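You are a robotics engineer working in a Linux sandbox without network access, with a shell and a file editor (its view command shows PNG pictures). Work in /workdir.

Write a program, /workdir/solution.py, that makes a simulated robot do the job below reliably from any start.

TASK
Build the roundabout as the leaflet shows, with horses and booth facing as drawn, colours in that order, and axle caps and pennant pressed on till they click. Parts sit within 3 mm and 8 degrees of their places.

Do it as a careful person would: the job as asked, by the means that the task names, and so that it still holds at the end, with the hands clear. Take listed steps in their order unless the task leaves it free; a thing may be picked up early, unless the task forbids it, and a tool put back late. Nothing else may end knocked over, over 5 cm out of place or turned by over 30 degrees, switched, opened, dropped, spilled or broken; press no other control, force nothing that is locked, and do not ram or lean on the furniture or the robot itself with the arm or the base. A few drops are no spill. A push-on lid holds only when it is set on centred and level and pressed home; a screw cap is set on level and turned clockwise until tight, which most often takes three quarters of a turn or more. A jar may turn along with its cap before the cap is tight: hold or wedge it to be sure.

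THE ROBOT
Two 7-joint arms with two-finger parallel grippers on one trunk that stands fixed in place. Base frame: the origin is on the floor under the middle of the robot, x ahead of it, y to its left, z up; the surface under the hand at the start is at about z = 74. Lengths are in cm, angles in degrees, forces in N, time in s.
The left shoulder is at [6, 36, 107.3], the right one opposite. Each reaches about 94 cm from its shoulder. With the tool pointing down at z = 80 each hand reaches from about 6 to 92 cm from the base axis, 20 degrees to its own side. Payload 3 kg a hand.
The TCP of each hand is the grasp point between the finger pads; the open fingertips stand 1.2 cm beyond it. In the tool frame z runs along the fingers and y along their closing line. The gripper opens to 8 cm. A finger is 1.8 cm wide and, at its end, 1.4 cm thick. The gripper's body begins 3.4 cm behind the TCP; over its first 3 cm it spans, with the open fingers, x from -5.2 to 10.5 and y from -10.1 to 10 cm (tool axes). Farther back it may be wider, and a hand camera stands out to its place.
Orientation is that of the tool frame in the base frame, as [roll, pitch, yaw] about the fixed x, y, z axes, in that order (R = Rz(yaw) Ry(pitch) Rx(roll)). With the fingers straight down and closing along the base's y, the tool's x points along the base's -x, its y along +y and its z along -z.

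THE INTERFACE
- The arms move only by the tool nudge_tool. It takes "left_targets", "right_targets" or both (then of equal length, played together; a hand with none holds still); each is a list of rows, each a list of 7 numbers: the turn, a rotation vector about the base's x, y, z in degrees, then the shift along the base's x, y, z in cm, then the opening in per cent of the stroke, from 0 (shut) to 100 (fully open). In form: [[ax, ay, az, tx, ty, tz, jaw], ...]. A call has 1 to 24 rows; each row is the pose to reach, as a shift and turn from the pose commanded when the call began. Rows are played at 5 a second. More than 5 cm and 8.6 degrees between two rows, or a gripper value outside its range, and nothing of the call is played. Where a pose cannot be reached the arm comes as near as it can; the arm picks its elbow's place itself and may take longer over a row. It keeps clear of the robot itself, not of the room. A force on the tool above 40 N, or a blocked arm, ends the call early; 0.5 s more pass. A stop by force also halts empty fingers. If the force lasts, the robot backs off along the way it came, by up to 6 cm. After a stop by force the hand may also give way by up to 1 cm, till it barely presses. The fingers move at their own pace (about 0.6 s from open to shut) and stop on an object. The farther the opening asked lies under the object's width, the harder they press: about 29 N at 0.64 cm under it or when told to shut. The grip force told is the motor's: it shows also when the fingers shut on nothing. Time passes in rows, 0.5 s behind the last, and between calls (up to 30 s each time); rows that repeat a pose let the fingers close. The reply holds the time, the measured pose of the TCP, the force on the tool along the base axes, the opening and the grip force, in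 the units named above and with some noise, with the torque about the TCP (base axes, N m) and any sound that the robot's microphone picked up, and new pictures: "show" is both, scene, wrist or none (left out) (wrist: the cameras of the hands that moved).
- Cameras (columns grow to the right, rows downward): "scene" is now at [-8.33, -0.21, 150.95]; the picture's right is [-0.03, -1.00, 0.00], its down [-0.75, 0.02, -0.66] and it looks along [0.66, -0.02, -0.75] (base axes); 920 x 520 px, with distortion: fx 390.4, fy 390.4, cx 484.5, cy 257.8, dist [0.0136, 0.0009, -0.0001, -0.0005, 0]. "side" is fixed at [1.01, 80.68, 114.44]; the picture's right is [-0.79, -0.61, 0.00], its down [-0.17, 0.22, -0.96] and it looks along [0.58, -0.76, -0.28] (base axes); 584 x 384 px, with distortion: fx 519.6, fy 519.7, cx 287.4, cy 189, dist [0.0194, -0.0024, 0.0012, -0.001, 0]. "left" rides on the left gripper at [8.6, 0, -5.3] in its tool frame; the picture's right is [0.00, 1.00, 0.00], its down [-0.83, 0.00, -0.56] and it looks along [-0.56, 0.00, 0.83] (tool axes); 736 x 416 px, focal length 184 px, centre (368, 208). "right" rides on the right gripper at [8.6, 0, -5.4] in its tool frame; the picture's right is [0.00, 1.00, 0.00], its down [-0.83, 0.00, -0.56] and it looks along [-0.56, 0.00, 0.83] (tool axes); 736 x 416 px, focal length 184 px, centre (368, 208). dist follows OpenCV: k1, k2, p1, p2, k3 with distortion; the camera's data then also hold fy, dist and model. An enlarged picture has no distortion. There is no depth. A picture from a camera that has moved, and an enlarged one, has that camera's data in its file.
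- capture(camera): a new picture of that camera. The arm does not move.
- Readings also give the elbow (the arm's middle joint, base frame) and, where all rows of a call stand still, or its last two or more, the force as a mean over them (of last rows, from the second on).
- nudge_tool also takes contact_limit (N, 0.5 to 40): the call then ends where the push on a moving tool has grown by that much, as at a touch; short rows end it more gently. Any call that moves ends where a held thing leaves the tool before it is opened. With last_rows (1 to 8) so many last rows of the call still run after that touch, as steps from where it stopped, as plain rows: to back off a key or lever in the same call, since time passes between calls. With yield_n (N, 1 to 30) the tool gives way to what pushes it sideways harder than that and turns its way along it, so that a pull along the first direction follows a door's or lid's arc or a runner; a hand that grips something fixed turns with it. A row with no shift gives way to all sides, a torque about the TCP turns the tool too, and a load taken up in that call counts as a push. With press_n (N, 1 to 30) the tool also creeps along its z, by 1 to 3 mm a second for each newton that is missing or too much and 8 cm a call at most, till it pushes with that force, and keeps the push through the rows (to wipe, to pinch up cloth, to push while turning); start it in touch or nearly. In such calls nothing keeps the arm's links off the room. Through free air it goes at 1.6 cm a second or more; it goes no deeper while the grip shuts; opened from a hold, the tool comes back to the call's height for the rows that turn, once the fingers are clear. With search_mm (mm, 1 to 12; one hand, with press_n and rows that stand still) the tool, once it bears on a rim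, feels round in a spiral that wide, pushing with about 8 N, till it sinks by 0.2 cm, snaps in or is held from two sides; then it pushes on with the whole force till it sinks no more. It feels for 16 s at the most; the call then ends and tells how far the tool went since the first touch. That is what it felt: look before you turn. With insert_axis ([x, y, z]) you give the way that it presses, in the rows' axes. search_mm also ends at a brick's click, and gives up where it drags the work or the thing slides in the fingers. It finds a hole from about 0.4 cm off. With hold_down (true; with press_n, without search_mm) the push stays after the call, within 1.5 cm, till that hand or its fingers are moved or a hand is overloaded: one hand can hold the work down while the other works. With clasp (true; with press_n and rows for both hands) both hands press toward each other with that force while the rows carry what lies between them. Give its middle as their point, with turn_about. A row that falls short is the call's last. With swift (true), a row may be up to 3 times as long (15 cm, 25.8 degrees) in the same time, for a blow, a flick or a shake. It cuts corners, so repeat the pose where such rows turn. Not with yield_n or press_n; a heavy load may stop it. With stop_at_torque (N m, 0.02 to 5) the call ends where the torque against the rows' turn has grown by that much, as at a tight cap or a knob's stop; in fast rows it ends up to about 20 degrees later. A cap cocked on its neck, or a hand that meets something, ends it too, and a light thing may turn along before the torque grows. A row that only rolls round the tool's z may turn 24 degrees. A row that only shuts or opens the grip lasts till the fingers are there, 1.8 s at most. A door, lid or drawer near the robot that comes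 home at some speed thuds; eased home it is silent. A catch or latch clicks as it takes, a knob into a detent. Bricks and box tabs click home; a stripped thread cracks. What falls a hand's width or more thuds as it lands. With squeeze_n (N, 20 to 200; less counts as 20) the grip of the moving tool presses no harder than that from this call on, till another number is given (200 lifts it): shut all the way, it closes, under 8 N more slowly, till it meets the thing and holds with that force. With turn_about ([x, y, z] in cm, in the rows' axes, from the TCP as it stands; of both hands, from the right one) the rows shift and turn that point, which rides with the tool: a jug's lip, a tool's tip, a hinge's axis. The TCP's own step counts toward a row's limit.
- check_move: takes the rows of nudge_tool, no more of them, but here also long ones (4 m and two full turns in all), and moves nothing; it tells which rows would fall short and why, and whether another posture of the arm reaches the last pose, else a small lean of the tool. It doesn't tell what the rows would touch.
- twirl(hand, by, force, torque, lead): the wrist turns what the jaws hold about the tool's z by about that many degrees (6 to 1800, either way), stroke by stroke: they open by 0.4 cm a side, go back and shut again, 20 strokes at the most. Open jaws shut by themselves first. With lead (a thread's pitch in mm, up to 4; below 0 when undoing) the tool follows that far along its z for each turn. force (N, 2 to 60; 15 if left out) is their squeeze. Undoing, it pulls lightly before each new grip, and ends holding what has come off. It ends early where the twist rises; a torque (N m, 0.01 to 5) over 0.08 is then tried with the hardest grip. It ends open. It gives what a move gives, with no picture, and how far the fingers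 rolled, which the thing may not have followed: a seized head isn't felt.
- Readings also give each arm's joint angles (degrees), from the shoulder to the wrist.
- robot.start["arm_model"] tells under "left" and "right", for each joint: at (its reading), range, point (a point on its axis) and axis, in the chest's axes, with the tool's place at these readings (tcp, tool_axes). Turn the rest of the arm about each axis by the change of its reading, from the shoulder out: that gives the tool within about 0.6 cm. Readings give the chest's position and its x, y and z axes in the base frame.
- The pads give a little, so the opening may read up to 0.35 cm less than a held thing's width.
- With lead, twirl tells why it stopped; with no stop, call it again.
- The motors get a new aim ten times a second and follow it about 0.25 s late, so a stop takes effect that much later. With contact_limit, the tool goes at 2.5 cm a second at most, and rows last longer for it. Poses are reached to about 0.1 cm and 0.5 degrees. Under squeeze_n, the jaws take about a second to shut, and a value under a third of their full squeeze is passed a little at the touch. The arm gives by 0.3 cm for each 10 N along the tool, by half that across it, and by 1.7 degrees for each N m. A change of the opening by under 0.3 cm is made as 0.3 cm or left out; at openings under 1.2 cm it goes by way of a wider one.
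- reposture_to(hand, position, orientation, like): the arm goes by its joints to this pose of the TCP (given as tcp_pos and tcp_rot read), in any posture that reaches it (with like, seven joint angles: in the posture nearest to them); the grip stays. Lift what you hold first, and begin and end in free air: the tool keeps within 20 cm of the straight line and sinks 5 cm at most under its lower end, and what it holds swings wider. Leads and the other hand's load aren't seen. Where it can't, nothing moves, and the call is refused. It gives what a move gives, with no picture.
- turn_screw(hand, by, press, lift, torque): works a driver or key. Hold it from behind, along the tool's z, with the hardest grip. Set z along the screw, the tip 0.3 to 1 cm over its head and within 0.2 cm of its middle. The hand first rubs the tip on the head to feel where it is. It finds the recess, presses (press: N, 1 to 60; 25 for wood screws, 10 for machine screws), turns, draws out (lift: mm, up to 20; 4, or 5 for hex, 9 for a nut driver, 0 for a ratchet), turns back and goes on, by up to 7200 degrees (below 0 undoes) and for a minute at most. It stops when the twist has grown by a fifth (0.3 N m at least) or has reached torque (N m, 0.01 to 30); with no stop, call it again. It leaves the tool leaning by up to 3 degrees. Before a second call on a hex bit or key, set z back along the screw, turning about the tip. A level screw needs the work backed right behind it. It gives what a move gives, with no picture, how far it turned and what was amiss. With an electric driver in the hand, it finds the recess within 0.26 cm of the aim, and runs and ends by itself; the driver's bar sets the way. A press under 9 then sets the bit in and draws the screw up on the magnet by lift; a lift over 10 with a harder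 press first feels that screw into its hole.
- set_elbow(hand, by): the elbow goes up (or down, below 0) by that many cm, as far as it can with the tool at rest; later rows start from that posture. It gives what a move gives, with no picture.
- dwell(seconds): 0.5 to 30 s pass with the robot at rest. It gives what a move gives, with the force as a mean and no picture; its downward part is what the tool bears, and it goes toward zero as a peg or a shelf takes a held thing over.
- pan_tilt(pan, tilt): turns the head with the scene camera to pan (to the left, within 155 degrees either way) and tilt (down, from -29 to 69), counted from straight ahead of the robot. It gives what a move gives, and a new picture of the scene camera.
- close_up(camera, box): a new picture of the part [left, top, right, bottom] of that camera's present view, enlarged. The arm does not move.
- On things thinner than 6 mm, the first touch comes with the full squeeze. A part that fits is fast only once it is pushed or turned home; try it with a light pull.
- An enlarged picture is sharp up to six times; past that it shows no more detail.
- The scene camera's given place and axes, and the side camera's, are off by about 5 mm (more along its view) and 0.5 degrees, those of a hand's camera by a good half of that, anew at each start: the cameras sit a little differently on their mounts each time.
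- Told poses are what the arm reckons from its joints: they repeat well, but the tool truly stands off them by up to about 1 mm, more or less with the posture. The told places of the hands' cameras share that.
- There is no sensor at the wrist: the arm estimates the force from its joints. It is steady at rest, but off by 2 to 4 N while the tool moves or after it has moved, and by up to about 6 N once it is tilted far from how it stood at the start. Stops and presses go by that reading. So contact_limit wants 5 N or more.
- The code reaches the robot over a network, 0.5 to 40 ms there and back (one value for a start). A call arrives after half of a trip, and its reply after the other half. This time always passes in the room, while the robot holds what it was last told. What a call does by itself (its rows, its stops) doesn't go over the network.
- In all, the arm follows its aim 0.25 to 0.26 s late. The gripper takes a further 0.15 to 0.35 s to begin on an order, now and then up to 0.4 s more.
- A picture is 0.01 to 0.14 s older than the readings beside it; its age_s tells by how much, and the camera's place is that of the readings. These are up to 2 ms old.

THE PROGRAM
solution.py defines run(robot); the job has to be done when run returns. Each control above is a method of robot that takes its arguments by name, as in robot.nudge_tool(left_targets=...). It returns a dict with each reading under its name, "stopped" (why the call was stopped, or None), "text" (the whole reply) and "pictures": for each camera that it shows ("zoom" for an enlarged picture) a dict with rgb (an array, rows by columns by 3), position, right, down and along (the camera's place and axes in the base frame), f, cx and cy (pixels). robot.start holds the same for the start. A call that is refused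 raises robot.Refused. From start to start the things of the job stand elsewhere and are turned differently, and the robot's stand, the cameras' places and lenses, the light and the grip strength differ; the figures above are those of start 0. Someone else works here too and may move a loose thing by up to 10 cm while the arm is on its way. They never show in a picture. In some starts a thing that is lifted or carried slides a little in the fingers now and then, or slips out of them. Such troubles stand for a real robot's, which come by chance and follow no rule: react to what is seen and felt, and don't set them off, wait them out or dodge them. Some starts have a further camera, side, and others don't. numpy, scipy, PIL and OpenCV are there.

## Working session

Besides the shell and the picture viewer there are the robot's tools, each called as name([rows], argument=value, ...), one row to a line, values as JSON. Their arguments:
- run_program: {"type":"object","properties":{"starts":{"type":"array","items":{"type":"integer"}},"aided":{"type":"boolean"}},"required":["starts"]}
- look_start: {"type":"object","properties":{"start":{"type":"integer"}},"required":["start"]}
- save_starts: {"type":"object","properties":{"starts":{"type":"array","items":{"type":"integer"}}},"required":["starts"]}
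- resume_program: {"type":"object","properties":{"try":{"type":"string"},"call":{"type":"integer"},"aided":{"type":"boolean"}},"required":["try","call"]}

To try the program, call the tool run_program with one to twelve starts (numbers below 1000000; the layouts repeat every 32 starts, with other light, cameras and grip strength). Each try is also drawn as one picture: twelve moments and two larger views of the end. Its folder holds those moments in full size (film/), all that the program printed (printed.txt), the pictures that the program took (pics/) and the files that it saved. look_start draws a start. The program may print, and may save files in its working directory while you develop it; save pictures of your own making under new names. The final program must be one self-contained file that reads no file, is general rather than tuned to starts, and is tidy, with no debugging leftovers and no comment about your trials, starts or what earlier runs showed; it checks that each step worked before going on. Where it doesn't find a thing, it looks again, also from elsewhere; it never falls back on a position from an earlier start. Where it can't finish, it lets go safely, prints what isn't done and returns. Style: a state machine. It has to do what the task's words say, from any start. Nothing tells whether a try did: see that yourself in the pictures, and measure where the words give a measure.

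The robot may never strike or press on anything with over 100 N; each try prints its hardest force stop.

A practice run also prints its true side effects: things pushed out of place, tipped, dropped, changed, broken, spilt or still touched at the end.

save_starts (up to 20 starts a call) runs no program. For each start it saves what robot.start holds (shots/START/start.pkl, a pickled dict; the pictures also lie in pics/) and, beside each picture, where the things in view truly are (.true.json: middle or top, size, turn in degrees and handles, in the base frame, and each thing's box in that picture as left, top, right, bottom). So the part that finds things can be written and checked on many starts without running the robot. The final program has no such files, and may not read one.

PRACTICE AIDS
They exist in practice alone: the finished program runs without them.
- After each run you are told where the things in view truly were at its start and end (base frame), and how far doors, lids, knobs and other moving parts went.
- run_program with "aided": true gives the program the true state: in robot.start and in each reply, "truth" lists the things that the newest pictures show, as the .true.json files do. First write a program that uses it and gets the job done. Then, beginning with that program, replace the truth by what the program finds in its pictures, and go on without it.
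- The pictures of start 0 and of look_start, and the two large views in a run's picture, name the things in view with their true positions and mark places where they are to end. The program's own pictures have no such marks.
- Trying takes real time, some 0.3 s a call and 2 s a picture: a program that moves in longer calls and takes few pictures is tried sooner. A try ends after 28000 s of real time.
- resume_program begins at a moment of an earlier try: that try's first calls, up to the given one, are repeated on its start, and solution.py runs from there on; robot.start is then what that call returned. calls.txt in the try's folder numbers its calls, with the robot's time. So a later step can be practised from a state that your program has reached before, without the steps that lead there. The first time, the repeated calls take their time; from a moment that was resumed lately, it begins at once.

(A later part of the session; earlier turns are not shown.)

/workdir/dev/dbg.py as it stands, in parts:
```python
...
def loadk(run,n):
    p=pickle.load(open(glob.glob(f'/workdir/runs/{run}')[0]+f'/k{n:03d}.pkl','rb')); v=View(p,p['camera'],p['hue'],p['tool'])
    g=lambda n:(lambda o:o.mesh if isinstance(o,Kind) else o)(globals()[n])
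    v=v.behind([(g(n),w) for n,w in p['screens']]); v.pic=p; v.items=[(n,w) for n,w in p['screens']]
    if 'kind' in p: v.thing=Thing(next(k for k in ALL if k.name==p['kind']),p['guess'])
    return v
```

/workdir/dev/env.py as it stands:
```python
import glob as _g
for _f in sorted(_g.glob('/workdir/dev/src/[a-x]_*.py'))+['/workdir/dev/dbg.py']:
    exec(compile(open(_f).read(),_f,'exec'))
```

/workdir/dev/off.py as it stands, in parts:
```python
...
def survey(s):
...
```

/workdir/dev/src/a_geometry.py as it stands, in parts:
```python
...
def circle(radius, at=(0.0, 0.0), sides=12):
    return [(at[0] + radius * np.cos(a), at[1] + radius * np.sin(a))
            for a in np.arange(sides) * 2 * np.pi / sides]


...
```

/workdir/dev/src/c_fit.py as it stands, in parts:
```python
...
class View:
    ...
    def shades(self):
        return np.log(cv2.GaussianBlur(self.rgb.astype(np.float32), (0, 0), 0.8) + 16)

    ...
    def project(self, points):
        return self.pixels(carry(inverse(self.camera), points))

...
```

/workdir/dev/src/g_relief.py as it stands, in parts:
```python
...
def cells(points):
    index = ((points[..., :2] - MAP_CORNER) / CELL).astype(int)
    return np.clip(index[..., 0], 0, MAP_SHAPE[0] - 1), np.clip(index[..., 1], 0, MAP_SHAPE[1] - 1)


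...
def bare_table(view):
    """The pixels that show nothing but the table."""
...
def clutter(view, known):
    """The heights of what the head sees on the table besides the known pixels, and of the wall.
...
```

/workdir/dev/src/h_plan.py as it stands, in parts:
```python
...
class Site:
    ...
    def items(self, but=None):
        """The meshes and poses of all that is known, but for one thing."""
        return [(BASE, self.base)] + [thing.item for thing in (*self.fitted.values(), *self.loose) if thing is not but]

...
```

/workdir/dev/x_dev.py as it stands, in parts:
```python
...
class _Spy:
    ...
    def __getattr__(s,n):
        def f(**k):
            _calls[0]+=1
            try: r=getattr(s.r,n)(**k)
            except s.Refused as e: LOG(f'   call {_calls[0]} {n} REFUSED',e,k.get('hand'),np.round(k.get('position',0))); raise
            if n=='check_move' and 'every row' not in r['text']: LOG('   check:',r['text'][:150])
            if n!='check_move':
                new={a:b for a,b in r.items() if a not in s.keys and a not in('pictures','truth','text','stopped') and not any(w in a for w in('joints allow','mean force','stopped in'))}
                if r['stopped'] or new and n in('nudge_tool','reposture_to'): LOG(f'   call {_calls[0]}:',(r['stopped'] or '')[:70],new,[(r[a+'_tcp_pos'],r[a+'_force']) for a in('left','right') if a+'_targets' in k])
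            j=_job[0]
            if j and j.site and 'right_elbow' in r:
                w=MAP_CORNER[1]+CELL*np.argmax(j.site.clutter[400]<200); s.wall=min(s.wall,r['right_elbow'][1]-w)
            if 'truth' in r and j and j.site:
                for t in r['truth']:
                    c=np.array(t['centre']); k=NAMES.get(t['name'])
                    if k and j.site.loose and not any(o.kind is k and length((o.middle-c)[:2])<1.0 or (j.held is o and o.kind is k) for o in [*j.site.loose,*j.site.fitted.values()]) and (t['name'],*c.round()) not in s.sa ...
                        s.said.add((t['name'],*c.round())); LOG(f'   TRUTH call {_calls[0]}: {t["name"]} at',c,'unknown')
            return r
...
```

```bash
cd /workdir/dev; sed -n 1,200p ../runs/026_start10/log.txt | cut -c1-170 | head -40; echo ...;  python brief.py '026_start26' | cut -c1-180 | head -40
```

```text
[11] survey->CALIBRATE  (3.7s)
   call 36 reposture_to REFUSED it found no way there; nothing moved right [69.  2. 94.]
   call 39 reposture_to REFUSED it found no way there; nothing moved right [69.  2. 94.]
   call 45 reposture_to REFUSED it found no way there; nothing moved right [69.  2. 94.]
   call 49 reposture_to REFUSED it found no way there; nothing moved right [69.  2. 94.]
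   #1 detect 18/18 [('pennant', 0.69, [82.1, -9.0], 90)]
[50] calibrate->REHEARSE [(array([ 8.37, -0.04, -4.87]), array([-0.  ,  0.02, -0.07])), (array([ 8.34,  0.  , -5.16]), array([ 0.  , -0.02, -0.02]))] (22.4s)
[50] rehearse->CHOOSE ['idler gear', 'teal horse', 'pennant'] (12.9s)
[50] choose->CHOOSE  (10.2s)
[50] choose->SHIFT_MODEL  (0.0s)
[50] shift_model->CHOOSE  (0.1s)
[50] choose->APPROACH pennant right table c13.6 w1.4 pick [83.33 -8.29 75.63] y10 l31 place [ 45.67 -26.13  75.58] y111 l-46 (0.2s)
   #2 relocate pennant 0.67 moved [ -1.14  -0.32   0.    -0.18  -1.9  173.69] at [82.73 -8.51 74.7 ] yaw 93.6 tilt 89.4 
[55] approach->APPROACH pennant right table c7.0 w1.4 pick [83.31 -8.47 75.57] y-176 l-20 place [ 46.14 -25.64  75.6 ] y64 l-20 (1.0s)
   #3 relocate pennant 0.71 moved [  0.62   0.1   -0.7   81.94 -57.06  78.78] at [83.35 -8.42 74.  ] yaw 176.6 tilt 0.0 UNFACED
[61] approach->APPROACH pennant right table c8.2 w1.4 pick [83.25 -8.42 75.64] y-177 l-38 place [ 46.08 -27.05  75.68] y-30 l-38 (1.1s)
   #4 relocate pennant 0.83 moved [  0.61   0.02   0.7  -26.06 -87.45  29.79] at [83.96 -8.39 74.7 ] yaw -87.6 tilt 89.9 UNFACED
   #5 relocate pennant 0.79 moved [ 0.01 -0.   -0.   -0.64 -0.54  0.27] at [83.97 -8.39 74.7 ] yaw -87.2 tilt 90.4 
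[71] approach->CHOOSE  (1.7s)
[71] choose->APPROACH pennant right table c12.7 w1.4 pick [83.17 -8.43 75.76] y-177 l-46 place [ 46.83 -27.67  75.6 ] y141 l31 (0.3s)
   #6 relocate pennant 0.82 moved [-0.02 -0.01 -0.   -0.58  0.17 -0.15] at [83.95 -8.4  74.7 ] yaw -87.4 tilt 90.2 
[77] approach->GRASP pennant right table c10.6 w1.4 pick [83.15 -8.44 75.76] y-177 l-46 place [ 46.82 -27.68  75.6 ] y141 l31 (0.6s)
[81] grasp->CARRY open 1.29 F [ 3.   0.2 -1. ] off  (0.0s)
   #7 refit pennant 0.83 moved [ 0.01  0.03 -0.    0.   -0.05  0.09] at [83.94 -8.38 76.61] yaw -87.4 tilt 90.2 
   #8 refit pennant 0.78 moved [-0.   -0.   -0.   -0.04 -0.12  0.05] at [ 46.16 -27.11  76.02] yaw -149.6 tilt 13.5 
[89] lower->RELEASE open 1.29 F [ 1.5  1.7 -1.5] off [-0.02 -0.   -0.05] (0.0s)
   #9 relocate pennant 0.86 moved [ -0.03  -0.12   0.     0.     0.   -21.26] at [ 46.11 -27.25  74.  ] yaw -170.9 tilt 0.0 
[93] choose->SHIFT_MODEL  (0.0s)
   call 105: stopped in row 3 (left hand): the force on the tool changed by as much {} [([74.77, 7.76, 87.58], [1.7, -5.1, 0.2])]
[109] shift_model->CHOOSE  (8.5s)
[109] choose->SHIFT_MODEL  (0.0s)
   call 118: stopped in row 3 (left hand): the force on the tool changed by as much {} [([74.8, 7.24, 87.55], [3.0, -7.7, -0.2])]
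[122] shift_model->CHOOSE  (8.3s)
[122] choose->SHIFT_MODEL  (0.0s)
   call 131: stopped in row 3 (left hand): the force on the tool changed by as much {} [([74.79, 6.78, 87.55], [1.3, -3.8, 0.4])]
[135] shift_model->CHOOSE  (8.1s)
[135] choose->SHIFT_MODEL  (0.0s)
[135] shift_model->CHOOSE  (0.0s)
[135] choose->CHOOSE  (10.0s)
[135] choose->SHIFT_MODEL  (0.0s)
...
== 026_start26
  [37] rehearse->CHOOSE ['axle cap', 'red horse'] (12.5s)
  [37] choose->APPROACH axle cap right table c8.2 w1.3 pick [81.04 3.49 75.63] y180 l-29 place [ 47. -13.96 75.67] y90 l-29 (0.7s)
  [59] choose->CHOOSE (8.6s)
  [59] choose->SHIFT_MODEL (0.0s)
   call 68: stop 8 (right hand): the force on the tool changed by as muc {} [([69.42, 5.21, 87.44], [-1.4, -6.0, 2.0])]
  [72] shift_model->CHOOSE (8.3s)
  [72] choose->SHIFT_MODEL (0.0s)
   call 81: stop 5 (right hand): the force on the tool changed by as muc {} [([69.37, 3.65, 87.45], [0.6, -7.2, 1.0])]
  [85] shift_model->CHOOSE (8.0s)
  [85] choose->SHIFT_MODEL (0.0s)
   call 94: stop 6 (right hand): the force on the tool changed by as muc {} [([69.51, 1.93, 87.47], [-0.1, -3.4, -3.7])]
  [98] shift_model->CHOOSE (7.9s)
  [98] choose->SHIFT_MODEL (0.0s)
   call 107: stop 3 (right hand): the force on the tool changed by as muc {} [([69.51, 1.2, 87.47], [1.5, 0.8, -2.9])]
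  [111] shift_model->CHOOSE (8.0s)
  [111] choose->SHIFT_MODEL (0.0s)
  [111] shift_model->CHOOSE (0.0s)
  [111] choose->APPROACH red horse left table c11.4 w3.35 pick [84.44 6.7 77.03] y-169 l-38 place [43. 16.82 77.07] y-90 l-38 (0.4s)
  [134] choose->SHIFT_MODEL (0.0s)
   call 143: stop 5 (left hand): force {} [([69.42, 2.74, 87.55], [-6.7, 11.3, -0.2])]
  [147] shift_model->CHOOSE (8.2s)
  [147] choose->SHIFT_MODEL (0.0s)
   call 156: stop 4 (left hand): force {} [([69.17, 3.82, 87.55], [-4.5, 6.0, 0.9])]
  [160] shift_model->CHOOSE (7.9s)
  [160] choose->SHIFT_MODEL (0.0s)
   call 169: stop 3 (left hand): force {} [([69.02, 4.42, 87.51], [-1.8, 4.3, -0.7])]
  [173] shift_model->CHOOSE (8.0s)
  [173] choose->SHIFT_MODEL (0.0s)
   call 182: stop 3 (left hand): force {} [([68.97, 4.82, 87.55], [-4.0, 6.4, 1.1])]
  [186] shift_model->CHOOSE (8.1s)
  [186] choose->SHIFT_MODEL (0.0s)
  [186] shift_model->CHOOSE (0.0s)
[186] >> pay booth right seat c0.1 w2.8 pick [ 60.23 -35.81 76.3 ] y108 l0 place [73.82 -3.2 78.3 ] y3 l0 (0.3s)
  [197] approach->CHOOSE (1.6s)
[221] >> thrust collar left seat c6.3 w1.8 pick [69.89 20.22 75.62] y60 l-46 place [68.63 4.65 79.02] y-161 l-46 (0.4s)
   call 235 reposture_to REFUSED it found no way there; nothing moved left [69. 5. 96.]
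[251] >> large gear left seat c1.9 w1.8 pick [56.66 19.79 76.1 ] y107 l-46 place [68.64 4.71 78.97] y-162 l-46 (1.0s)
  [268] carry->CARRY (2.2s)
[427] >> red horse right seat c5.2 w3.35 pick [79.38 -6.61 77.05] y-88 l-29 place [64.2 4.56 82.44] y-177 l-29 (0.3s)
```

```bash
cd /workdir/dev; python brief.py '026_start23' '026_start8' | cut -c1-190 | head -90
```

```text
== 026_start23
   #1 detect 18/18 [('pennant', 0.7, [56.8, -17.0], 90)]
[37] >> pay booth right seat c0.0 w2.8 pick [ 54.11 -12.11 76.31] y125 l-10 place [69.06 -0.29 78.31] y-0 l-10 (0.5s)
  [46] approach->CHOOSE (1.6s)
[146] >> crank wheel left seat c1.3 w3.6 pick [54.17 6.72 75.64] y-45 l-10 place [64.79 -0.56 78.44] y-135 l-10 (0.5s)
   TRUTH call 149: red crank wheel at [48.3 6.2 75.5] unknown
   #27 relocate crank wheel 0.13 moved [ 0.29 -1.33 -0. 0. 0. 22.07] at [54.49 5.36 74. ] yaw 22.4 tilt 0.0 UNFACED
  [151] approach->SEARCH (1.2s)
   #28 detect 1/1 [('crank wheel', 0.85, [48.3, 6.2], 0)]
[237] >> deck left seat c0.4 w2.2 pick [64.54 30.75 75.84] y-100 l-38 place [64.83 8.24 81.03] y30 l-38 (0.8s)
   #49 seat [-0. -0.03 0. -0. 0. 0.03] 0.35
   call 257: stop 7 (left hand): force {} [([64.82, 8.3, 90.87], [2.2, -2.5, 1.6])]
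  [258] lower->CARRY open 2.16 F [ 1.1 -2.7 -1.1] off [-0.06 0.04 10.25] (0.0s)
[293] >> red horse left seat c3.2 w1.05 pick [ 68.41 -10.75 76.85] y-122 l-29 place [60.09 8.55 82.25] y89 l-29 (0.4s)
   call 306 reposture_to REFUSED it found no way there; nothing moved left [66. -3. 92.]
   #63 seat [ 0.03 -0.26 0. -0.1 0.23 0.82] 0.83
[394] >> teal horse left seat c6.1 w1.05 SKEW32 pick [79.76 12.49 76.83] y86 l-38 place [62.51 4. 82.27] y-30 l-38 (0.3s)
   call 401: stop 3 (left hand): force {} [([79.72, 12.46, 79.89], [-0.9, -1.0, -1.9])]
  [403] grasp->CHOOSE open 3.54 F [-1.3 -0.7 -1.4] off (0.0s)
[403] >> teal horse left seat c7.1 w1.05 SKEW32 pick [79.72 12.38 76.83] y84 l-38 place [62.51 4. 82.27] y-30 l-38 (0.3s)
  [408] approach->APPROACH teal horse left table c6.5 w1.05 pick [79.68 12.23 76.86] y-128 l-10 place [47.95 0.03 76.9 ] y150 l-10 (1.4s)
  [414] approach->APPROACH teal horse left seat c7.1 w1.05 SKEW32 pick [79.77 12.39 76.83] y84 l-38 place [62.51 4. 82.27] y-30 l-38 (0.6s)
  [420] approach->APPROACH teal horse left table c6.5 w1.05 pick [79.67 12.24 76.86] y-128 l-10 place [48.06 -0. 76.9 ] y0 l-10 (1.4s)
  [426] approach->APPROACH teal horse left seat c7.1 w1.05 SKEW32 pick [79.78 12.41 76.83] y84 l-38 place [62.51 4. 82.27] y-30 l-38 (0.6s)
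   call 434: stop 3 (left hand): force {} [([79.7, 12.41, 79.58], [-1.8, -1.5, -0.7])]
  [436] grasp->CHOOSE open 3.54 F [-1.2 -1.4 -2.3] off (0.0s)
[436] >> teal horse left seat c9.0 w1.05 SKEW32 pick [79.7 12.28 77.33] y-96 l37 place [62.44 4.03 82.76] y150 l37 (0.3s)
   call 444: stop 3 (left hand): force {} [([79.73, 12.62, 79.54], [-1.2, -0.6, -0.1])]
  [446] grasp->CHOOSE open 3.54 F [ 0.2 -0.7 -1.3] off (0.0s)
  [446] choose->CHOOSE (0.6s)
  [446] choose->APPROACH purple drum left table c6.0 w2.4 pick [80.19 6.7 75.91] y-158 l-10 place [47.97 13.97 75.95] y45 l-10 (0.5s)
  [468] choose->CHOOSE (0.5s)
  [468] choose->APPROACH red drum right table c6.0 w2.4 pick [80.54 -3.27 75.92] y-156 l-20 place [ 45.97 -13.97 75.96] y135 l-20 (0.8s)
  [492] choose->CHOOSE (0.5s)
  [492] choose->APPROACH purple drum left table c6.0 w2.4 pick [47.99 14.06 75.91] y45 l-10 place [47.99 0.04 75.95] y-75 l-10 (0.7s)
  [515] choose->CHOOSE (0.5s)
  [515] choose->APPROACH purple drum left table c6.0 w2.4 pick [48. 0.02 75.91] y-0 l-10 place [47.96 0.02 75.95] y-30 l-10 (0.7s)
  [534] choose->CHOOSE (0.5s)
  [534] choose->APPROACH purple drum left table c6.0 w2.4 pick [48.02 0.05 75.91] y-90 l-10 place [47.96 14.02 75.95] y-30 l-10 (0.8s)
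  [555] choose->CHOOSE (0.5s)
  [555] choose->APPROACH purple drum left table c6.0 w2.4 pick [48.08 0.02 75.91] y180 l-10 place [47.96 14. 75.95] y-0 l-10 (0.8s)
  [577] choose->CHOOSE (0.3s)
[577] >> teal horse left seat c7.1 w1.05 SKEW32 pick [79.74 12.53 76.83] y85 l-38 place [62.51 4. 82.27] y-30 l-38 (0.3s)
   call 580: stop 8 (left hand): the force on the tool passed its limit a {'stops so far': '1, the hardest at 40 N'} [([79.82, 12.6, 79.71], [-0.4, -0.8, 0.4])]
   call 581: {'stops so far': '1, the hardest at 40 N'} [([79.73, 12.6, 83.67], [-1.1, -0.8, -1.0])]
   call 582: {'stops so far': '1, the hardest at 40 N'} []
   call 583: {'stops so far': '1, the hardest at 40 N'} [([47.95, 16.6, 99.89], [-0.5, -1.2, -1.5])]
   call 584: {'stops so far': '1, the hardest at 40 N'} []
   call 585: {'stops so far': '1, the hardest at 40 N'} [([47.95, 16.6, 99.89], [-0.4, -1.3, -1.5])]
   call 586: {'stops so far': '1, the hardest at 40 N'} []
   call 587: {'stops so far': '1, the hardest at 40 N'} [([79.8, 12.59, 79.13], [-4.8, -0.3, 7.1])]
  [587] approach->CHOOSE (0.5s)
[587] >> teal horse left seat c8.0 w1.05 SKEW32 pick [79.74 12.52 76.83] y-95 l37 place [62.5 4. 82.27] y150 l37 (0.3s)
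   call 588: {'stops so far': '1, the hardest at 40 N'} [([79.64, 12.67, 84.66], [1.4, -0.9, -1.6])]
   call 589: {'stops so far': '1, the hardest at 40 N'} [([79.72, 12.65, 85.1], [-0.8, -1.6, -2.0])]
   call 590: {'stops so far': '1, the hardest at 40 N'} []
   call 591: {'stops so far': '1, the hardest at 40 N'} []
   call 592: {'stops so far': '1, the hardest at 40 N'} []
   call 593: {'stops so far': '1, the hardest at 40 N'} []
   call 594: {'stops so far': '1, the hardest at 40 N'} [([79.66, 12.56, 80.2], [-0.6, -0.2, -0.4])]
  [596] approach->APPROACH teal horse left table c6.6 w1.05 pick [79.7 12.16 76.86] y-128 l-10 place [47.05 10.97 76.9 ] y-30 l-10 (1.6s)
   call 597: {'stops so far': '1, the hardest at 40 N'} [([79.7, 12.64, 84.74], [-0.6, -1.2, -2.0])]
   call 598: {'stops so far': '1, the hardest at 40 N'} []
   call 599: {'stops so far': '1, the hardest at 40 N'} [([79.65, 12.19, 78.75], [0.3, 0.1, 1.5])]
  [601] approach->APPROACH teal horse left seat c9.0 w1.05 SKEW32 pick [79.78 12.32 77.32] y-96 l37 place [62.44 4.03 82.76] y150 l37 (0.6s)
   call 602: {'stops so far': '1, the hardest at 40 N'} [([79.63, 12.2, 84.78], [0.7, 0.7, -0.8])]
   call 603: {'stops so far': '1, the hardest at 40 N'} []
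   call 604: {'stops so far': '1, the hardest at 40 N'} [([79.76, 12.36, 80.31], [-1.6, -1.6, -1.9])]
  [606] approach->APPROACH teal horse left table c6.6 w1.05 pick [79.68 12.16 76.86] y-128 l-10 place [47.05 10.97 76.9 ] y-30 l-10 (1.6s)
   call 607: {'stops so far': '1, the hardest at 40 N'} [([79.73, 12.43, 84.66], [-0.6, -2.3, -1.4])]
   call 608: {'stops so far': '1, the hardest at 40 N'} []
   call 609: {'stops so far': '1, the hardest at 40 N'} [([79.62, 12.23, 78.74], [0.2, -0.2, 0.7])]
  [611] approach->APPROACH teal horse left seat c9.0 w1.05 SKEW32 pick [79.73 12.33 77.33] y-96 l37 place [62.44 4.03 82.76] y150 l37 (0.6s)
   call 612: {'stops so far': '1, the hardest at 40 N'} [([79.59, 12.23, 84.77], [0.9, 0.0, -0.3])]
   call 613: {'stops so far': '1, the hardest at 40 N'} []
   call 614: {'stops so far': '1, the hardest at 40 N'} [([79.73, 12.43, 80.08], [-0.9, -0.1, -1.4])]
  [616] approach->APPROACH teal horse left table c6.6 w1.05 pick [79.68 12.15 76.86] y-128 l-10 place [47.05 10.97 76.9 ] y-30 l-10 (1.6s)
   call 617: {'stops so far': '1, the hardest at 40 N'} [([79.7, 12.39, 84.7], [-0.8, -0.5, -2.1])]
   call 618: {'stops so far': '1, the hardest at 40 N'} []
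   call 619: {'stops so far': '1, the hardest at 40 N'} [([79.65, 12.23, 78.74], [0.7, 0.1, 0.4])]
  [621] approach->APPROACH teal horse left seat c9.0 w1.05 SKEW32 pick [79.74 12.32 77.33] y-96 l37 place [62.44 4.03 82.76] y150 l37 (0.6s)
   call 622: {'stops so far': '1, the hardest at 40 N'} [([79.62, 12.2, 84.78], [0.2, 0.4, 0.6])]
   call 623: {'stops so far': '1, the hardest at 40 N'} []
   call 624: {'stops so far': '1, the hardest at 40 N'} [([79.67, 12.36, 80.06], [-1.1, -1.1, -0.2])]
  [626] approach->CHOOSE (1.6s)
  [626] choose->APPROACH teal horse left table c6.6 w1.05 pick [79.68 12.19 76.87] y-128 l-10 place [47.05 10.97 76.9 ] y-30 l-10 (1.1s)
   call 627: {'stops so far': '1, the hardest at 40 N'} [([79.74, 12.48, 84.73], [-0.9, -1.1, -1.5])]
   call 628: {'stops so far': '1, the hardest at 40 N'} []
   call 629: {'stops so far': '1, the hardest at 40 N'} [([79.62, 12.22, 78.79], [0.4, 0.4, 1.1])]
  [631] approach->CHOOSE (0.6s)Traceback (most recent call last):
  File "/workdir/dev/brief.py", line 23, in <module>
    print('  '+re.sub(r'\s+',' ',l.replace('the force on the tool changed by as much','force').replace('stopped in row','stop'))[:int(230)])
    ~~~~~^^^^^^^^^^^^^^^^^^^^^^^^^^^^^^^^^^^^^^^^^^^^^^^^^^^^^^^^^^^^^^^^^^^^^^^^^^^^^^^^^^^^^^^^^^^^^^^^^^^^^^^^^^^^^^^^^^^^^^^^^^^^^^^^^^^
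BrokenPipeError: [Errno 32] Broken pipe
```

```bash
cd /workdir/dev; ls ../runs/026_start23 | grep -v -E '^[vk][0-9]' ; ls ../runs/026_start23/film; sed -n '398,403p;578,581p' ../runs/026_start23/calls.txt | cut -c1-250; grep -n -E "#[0-9]+ relocate teal" ../runs/026_start23/log.txt | cut -c1-120 | head -8; sed -n '98,110p' ../runs/026_start10/calls.txt | cut -c1-220; cat sh.py
```

```text
calls.txt
film
film.png
log.txt
pics
printed.txt
solution.py
00_0s.png
01_32s.png
02_94s.png
03_122s.png
04_175s.png
05_238s.png
06_328s.png
07_453s.png
08_624s.png
09_732s.png
10_857s.png
11_994s.png
398 567.6 s close_up
399 569.6 s nudge_tool
400 570.7 s nudge_tool
401 572.2 s nudge_tool
402 573.1 s nudge_tool
403 574.8 s nudge_tool
578 801.8 s reposture_to
579 804.0 s nudge_tool
580 804.9 s nudge_tool
581 807.9 s reposture_to
145:   #80 relocate teal horse 0.88 moved [ 0.03  0.   -0.    0.    0.    0.21] at [70.28 -5.87 74.  ] yaw 19.0 tilt 0.0
153:   #85 relocate teal horse 0.79 moved [-0.01  0.03 -0.    0.    0.    0.06] at [66.99 12.03 79.44] yaw 150.0 tilt 0.
155:   #86 relocate teal horse 0.87 moved [-0.04 -0.11 -0.    0.    0.   -1.56] at [79.71 12.3  74.  ] yaw 52.1 tilt 0.0
160:   #87 relocate teal horse 0.87 moved [-0.   -0.03 -0.    0.    0.   -0.02] at [79.71 12.28 74.  ] yaw 52.1 tilt 0.0
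162:   #88 relocate teal horse 0.91 moved [0.05 0.04 0.   0.   0.   0.1 ] at [79.76 12.31 74.  ] yaw 52.2 tilt 0.0 
164:   #89 relocate teal horse 0.88 moved [-0.05 -0.03 -0.    0.    0.   -0.15] at [79.7  12.29 74.  ] yaw 52.0 tilt 0.0
166:   #90 relocate teal horse 0.90 moved [0.07 0.04 0.   0.   0.   0.15] at [79.77 12.33 74.  ] yaw 52.2 tilt 0.0 
168:   #91 relocate teal horse 0.88 moved [-0.07 -0.05 -0.    0.    0.   -0.09] at [79.7  12.28 74.  ] yaw 52.1 tilt 0.0
98 167.0 s nudge_tool
99 168.9 s nudge_tool
100 170.2 s nudge_tool
101 171.3 s nudge_tool
102 172.8 s nudge_tool
103 175.5 s nudge_tool
104 177.1 s nudge_tool
105 177.1 s close_up
106 185.1 s nudge_tool
107 185.8 s reposture_to
108 186.9 s nudge_tool
109 186.9 s close_up
110 189.7 s nudge_tool
import sys,glob,cv2,numpy as np
run=glob.glob(f'/workdir/runs/{sys.argv[1]}')[0]; cols=int(sys.argv[2]); W=1500//cols
ims=[cv2.imread(glob.glob(f'{run}/v{int(n):03d}_*')[0]) for n in sys.argv[3:]]
ims=[cv2.resize(i,(W,W*416//736),interpolation=cv2.INTER_AREA) for i in ims]
while len(ims)%cols: ims.append(ims[0]*0)
cv2.imwrite('/workdir/dev/s1.png',np.vstack([np.hstack(ims[i:i+cols]) for i in range(0,len(ims),cols)]))
```

View /workdir/runs/026_start23/film.png

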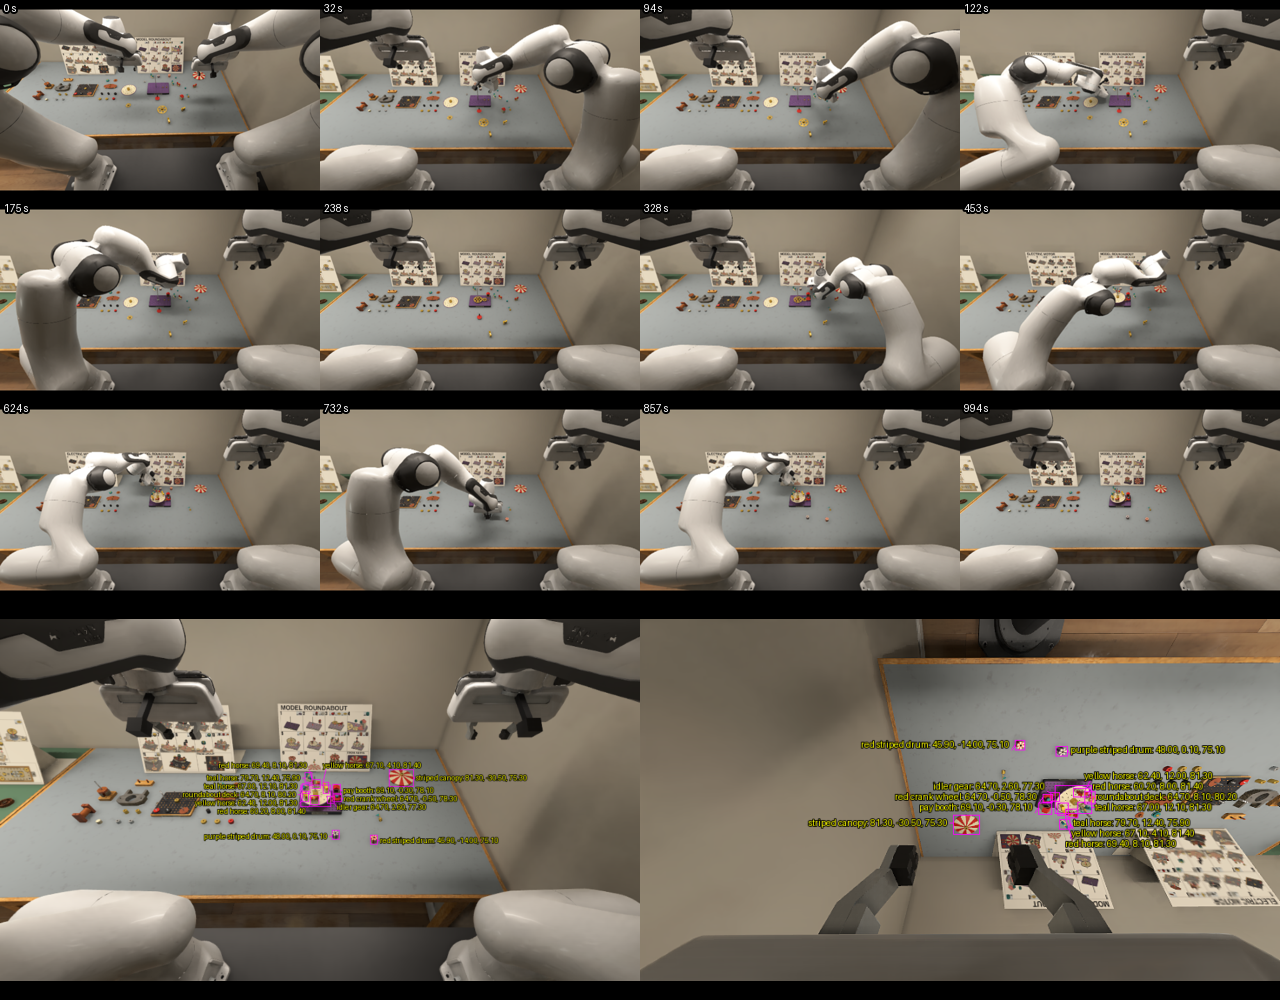

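```bash
cd /workdir/dev; cat > t48.py <<'E'
from off import *
site=survey(23); v=site.view
print('x\\y',np.arange(-16,30,3)); 
for x in range(82,100,1): print(x,(site.clutter[cells(np.array([[x,y] for y in np.arange(-16,30,3)],float))]-74).round().astype(int))
im=v.rgb.copy()
for x in range(80,104,2):
    for y in range(-20,60,2):
        p=v.project(np.array([x,y,74.])); cv2.circle(im,tuple(int(a) for a in p),1,(255,0,0) if x%10==0 else (0,255,0),-1)
b=bare_table(v); im[~b]=im[~b]*0.8+np.array([0,0,50])
c=v.project(np.array([88,10,74.])).astype(int); x0=max(c[0]-380,0); y0=max(c[1]-200,0)
cv2.imwrite('s1.png',cv2.resize(im[y0:c[1]+160,x0:c[0]+300,::-1],None,fx=2,fy=2))
E
python t48.py; cp ../runs/026_start23/film/08_624s.png s2.png; python -c "
import cv2;print(cv2.imread('s2.png').shape)"
```

```text
detected 18 0.6965174697857294 ['pennant']
x\y [-16 -13 -10  -7  -4  -1   2   5   8  11  14  17  20  23  26  29]
82 [0 0 0 0 0 0 0 0 0 0 0 0 0 0 0 0]
83 [0 0 0 0 0 0 0 0 0 0 0 0 0 0 0 0]
84 [0 0 0 0 0 0 0 0 0 0 0 0 0 0 0 0]
85 [0 0 0 0 0 0 0 0 0 0 0 0 0 0 0 0]
86 [0 4 3 3 3 3 3 0 0 0 0 0 0 0 2 0]
87 [2 5 4 4 4 4 4 2 0 0 0 0 0 0 0 0]
88 [4 7 7 7 7 7 7 4 4 4 0 0 0 0 0 0]
89 [6 9 8 8 8 8 8 6 5 5 3 0 3 0 0 0]
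90 [ 8 11 10 10 10 10 10  8  7  7  0  0  5  3  2  0]
91 [ 9 12 12 12 12 12 12  9  9  7  0  0  5  4  0  0]
92 [12 14 14 14 14 14 14 11  9  6  0  0  3  7  0  0]
93 [13 16 15 15 15 15 15 10  8  5  0  0  2  8  3  0]
94 [15 18 17 17 17 17 17  9  7  3  0  0  0 10  0  0]
95 [17 20 19 19 19 19 19  8  6  2  0  0  0 12  2  0]
96 [19 22 21 21 21 21 21  6  4  0  0  0  0 14  0  0]
97 [20 23 22 22 22 22 22  5  3  0  0  2  2 15  3  0]
98 [22 25 25 25 25 25 25  4  2  2  2  3  2 17  5  0]
99 [24 27 26 26 26 26 26  3  0  0  0  4  2 19  7  0]
(400, 640, 3)
```

View /workdir/dev/s1.png

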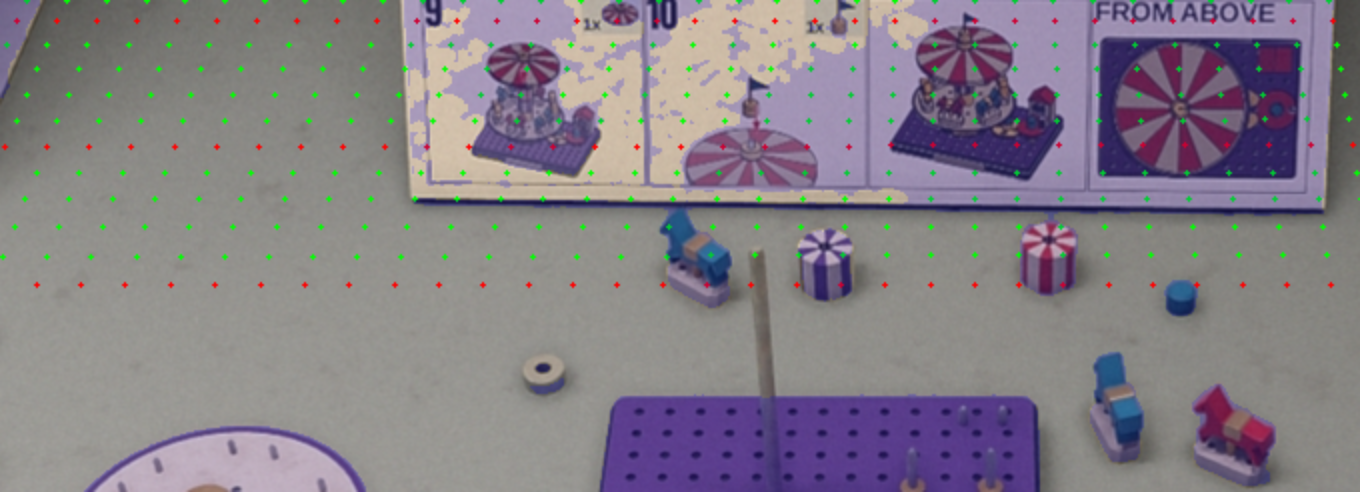

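```bash
cd /workdir/dev; sed -i "s/for w in('joints allow','mean force','stopped in')/for w in('joints allow','mean force','stopped in','stops so far')/" x_dev.py; grep -v "stops so far': '1, the hardest at 40 N'} \[" ../runs/026_start8/log.txt | grep -B1 -A1 nothingxx; grep -n -B7 -A4 -m1 "passed its limit" ../runs/026_start8/log.txt | cut -c1-210; ls ../runs/026_start26/pics | sed -n 14,30p | tr '\n' ' '; sed -n 60,73p ../runs/026_start26/calls.txt | tr '\n' ';'
```

```text
163-[434] choose->APPROACH red drum left seat c0.4 w2.4 pick [77.11  5.21 76.1 ] y35 l0 place [64.71  7.94 85.5 ] y-75 l0 (0.4s)
164-   #90 relocate red drum 0.87 moved [-0.09 -0.09 -0.    0.    0.    0.02] at [77.01  5.12 74.  ] yaw 19.7 tilt 0.0 
165-[441] approach->GRASP red drum left seat c-1.6 w2.4 pick [77.01  5.12 76.1 ] y35 l0 place [64.71  7.94 85.5 ] y-75 l0 (0.8s)
166-[445] grasp->CARRY open 2.29 F [ 0.8  1.4 -1.6] off  (0.0s)
167-   #91 refit red drum 0.85 moved [-0.01  0.01 -0.01  0.15 -0.    0.25] at [77.    5.14 76.67] yaw 19.8 tilt 0.1 
168-   #92 refit red drum 0.85 moved [-0.   -0.   -0.   -0.01  0.03  0.04] at [64.72  7.95 89.47] yaw -89.9 tilt 0.2 
169-   #93 seat [ 0.03  0.07  0.01 -0.01  0.02 -0.19] 0.86
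170:   call 455: stopped in row 12 (left hand): the force on the tool passed its limit  {'stops so far': '1, the hardest at 40 N'} [([64.69, 8.03, 85.65], [-0.1, 2.4, -1.3])]
171-[455] lower->RELEASE open 2.29 F [-0.1  2.4 -1.3] off [-0.02  0.02  0.17] (0.0s)
172-   call 456:  {'stops so far': '1, the hardest at 40 N'} [([64.69, 8.04, 85.65], [-0.2, 2.4, -1.4])]
173-   call 457:  {'stops so far': '1, the hardest at 40 N'} [([64.69, 8.04, 85.65], [-0.2, 2.3, -1.2])]
174-   call 458:  {'stops so far': '1, the hardest at 40 N'} [([64.68, 8.05, 91.29], [-0.3, 2.1, -2.4])]
008_zoom.png 009_zoom.json 009_zoom.png 010_zoom.json 010_zoom.png 011_zoom.json 011_zoom.png 012_zoom.json 012_zoom.png 016_zoom.json 016_zoom.png 019_zoom.json 019_zoom.png 023_zoom.json 023_zoom.png 026_zoom.json 026_zoom.png 60 114.4 s nudge_tool;61 117.1 s reposture_to;62 118.4 s nudge_tool;63 118.4 s close_up;64 121.3 s nudge_tool;65 123.8 s nudge_tool;66 125.7 s nudge_tool;67 127.2 s nudge_tool;68 129.2 s nudge_tool;69 130.7 s nudge_tool;70 133.1 s nudge_tool;71 134.6 s nudge_tool;72 134.6 s close_up;73 142.1 s nudge_tool;
```

```bash
cd /workdir; cp solution.py dev/sol_keep.py; cat > solution.py <<'E'
def run(robot):
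    def show(t,r): print(t,r['right_tcp_pos'],r['right_tcp_rot'],r['right_force'],r['right_wrist_torque'],r['right_opening'],r['right_grasp_force'],(r['stopped'] or '')[:60],r.get('heard'))
    show('start',robot.dwell(seconds=1))
    show('shut',robot.nudge_tool(right_targets=[[0,0,0,0,0,0,0]]*5))
    for k in range(5):
        show('up',robot.nudge_tool(right_targets=[[0,0,0,0,0,.1,0],[0,0,0,0,0,.2,0],[0,0,0,0,0,.3,0]]+[[0,0,0,0,0,.3,0]]*3,show='both' if k==4 else 'none'))
    show('side',robot.nudge_tool(right_targets=[[0,0,0,0,-.25*i,0,0] for i in range(1,17)]+[[0,0,0,0,-4,0,0]]*3,show='both'))
E
```

```text
(no output)
```

resume_program(try="026_start26", call=65)

```text
start 26: the program ran to its end; ended at 141 s after 8 calls; force stops 0; side effects: rb base is still touched; picture: runs/027_start26/film.png
truly, at the start (base frame, cm): thrust collar middle [69.8, 20.0, 74.4], turned -2.0 degrees; large gear middle [56.7, 19.6, 75.2], turned 2.0 degrees; idler gear middle [54.5, 0.9, 74.5], turned 119.0 degrees; red crank wheel middle [79.7, -11.4, 75.5], turned 26.0 degrees; pay booth middle [60.2, -35.9, 76.1], turned 18.0 degrees; roundabout deck middle [77.7, 31.5, 75.0], turned -19.0 degrees; red horse middle [84.6, 6.7, 75.9], turned 101.0 degrees; teal horse middle [78.1, -34.6, 75.9], turned 130.0 degrees; yellow horse middle [48.3, -3.6, 75.9], turned -96.0 degrees; red horse middle [79.4, -6.6, 75.9], turned 3.0 degrees; teal horse middle [48.5, 7.2, 75.9], turned 19.0 degrees; yellow horse middle [56.7, -14.8, 75.9], turned -112.0 degrees; purple striped drum middle [55.1, -28.7, 75.1], turned 145.0 degrees; red striped drum middle [86.0, -13.8, 75.1], turned 179.0 degrees; striped canopy middle [72.6, -23.7, 75.3], turned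 -113.0 degrees; axle cap middle [56.8, 6.8, 74.5], turned -154.0 degrees
truly, at the end (base frame, cm): thrust collar middle [69.8, 20.0, 74.4], turned -2.0 degrees; large gear middle [56.7, 19.6, 75.2], turned 2.0 degrees; idler gear middle [54.5, 0.9, 74.5], turned 119.0 degrees; red crank wheel middle [79.7, -11.4, 75.5], turned 26.0 degrees; pay booth middle [60.2, -35.9, 76.1], turned 18.0 degrees; roundabout deck middle [77.7, 31.5, 75.0], turned -19.0 degrees; red horse middle [84.6, 6.7, 75.9], turned 101.0 degrees; teal horse middle [78.1, -34.6, 75.9], turned 130.0 degrees; yellow horse middle [48.3, -3.6, 75.9], turned -96.0 degrees; red horse middle [79.4, -6.6, 75.9], turned 3.0 degrees; teal horse middle [48.5, 7.2, 75.9], turned 19.0 degrees; yellow horse middle [56.7, -14.8, 75.9], turned -112.0 degrees; purple striped drum middle [55.1, -28.7, 75.1], turned 145.0 degrees; red striped drum middle [86.0, -13.8, 75.1], turned 179.0 degrees; striped canopy middle [72.6, -23.7, 75.3], turned -113.0 degrees; axle cap middle [56.8, 6.8, 74.5], turned -154.0 degrees
start [69.65, 8.02, 87.44] [179.8, -0.1, -180.0] [-0.2, 0.1, 1.3] [0.06, -0.02, -0.11] 3.02 0.2  None
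shut [69.65, 8.04, 87.43] [-180.0, -0.1, 180.0] [0.3, 1.6, 1.1] [-0.04, -0.13, -0.13] 0.59 24.6  None
up [69.65, 8.04, 87.43] [-180.0, -0.1, 180.0] [1.3, 1.6, -5.5] [-0.06, 0.16, -0.11] 0.59 25.5  None
up [69.63, 8.04, 87.44] [-180.0, -0.2, 180.0] [1.8, 2.4, -12.0] [0.0, -0.02, -0.1] 0.59 25.2  None
up [69.68, 8.01, 87.59] [179.5, -0.2, 179.9] [0.1, 0.5, -19.7] [0.3, -0.01, -0.13] 0.59 24.3  None
up [69.67, 8.01, 87.88] [179.3, -0.2, -180.0] [0.1, -0.1, -20.2] [0.43, 0.02, -0.13] 0.61 24.5  None
up [69.69, 8.02, 88.19] [179.3, -0.2, -180.0] [0.3, -0.2, -20.3] [0.41, 0.08, -0.16] 0.61 25.1  None
side [69.66, 4.03, 88.91] [-179.8, -0.1, -180.0] [1.4, 0.4, -21.8] [0.47, 0.17, -0.06] 0.61 25.0  None
```

```bash
cd /workdir/dev; cat > t49.py <<'E'
from env import *
runs={}
for f in sorted(glob.glob('../runs/0[2-9]*_start*/k001.pkl')): runs[int(f.split('/')[2].split('start')[1])]=f.split('/')[2]
ims=[]
for s,r in sorted(runs.items()):
    v=loadk(r,1)
    light=cv2.GaussianBlur(v.shades[...,1],(0,0),1.0)
    g=np.hypot(*(cv2.Sobel(light,-1,*o,scale=1/8) for o in((1,0),(0,1))))
    b=bare_table(v)
    print(s,v.size,np.percentile(g[b],[50,90,97]).round(4),end=' | ')
    im=v.rgb.copy(); im[~b]=im[~b]*0.6+np.array([0,0,100]); im[(g>0.012)&b]=(255,0,0)
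    h=im.shape[0]; im=cv2.resize(im[:int(h*.62)],(500,170),interpolation=cv2.INTER_AREA); cv2.putText(im,str(s),(4,160),0,.6,(255,255,0),2); ims.append(im)
while len(ims)%3: ims.append(ims[0]*0)
cv2.imwrite('s1.png',np.vstack([np.hstack(ims[i:i+3]) for i in range(0,len(ims),3)])[...,::-1])
E
python t49.py
```

```text
0 [2105  840] [0.003 0.007 0.022] | 1 [1791  715] [0.002 0.007 0.026] | 2 [2385  951] [0.003 0.007 0.023] | 3 [1938  773] [0.003 0.007 0.023] | 4 [1720  687] [0.002 0.007 0.026] | 5 [2113  843] [0.003 0.007 0.026] | 6 [2167  865] [0.002 0.006 0.023] | 7 [1819  725] [0.004 0.01  0.028] | 8 [2331  929] [0.004 0.009 0.022] | 9 [2088  834] [0.002 0.006 0.021] | 10 [2286  912] [0.002 0.006 0.025] | 13 [2023  808] [0.004 0.01  0.026] | 16 [2269  905] [0.003 0.007 0.022] | 18 [2123  846] [0.003 0.008 0.026] | 20 [1998  799] [0.003 0.008 0.024] | 21 [2278  910] [0.004 0.01  0.02 ] | 23 [1951  780] [0.003 0.007 0.025] | 26 [2050  819] [0.005 0.01  0.024] | 27 [1861  743] [0.002 0.007 0.025] | 
```

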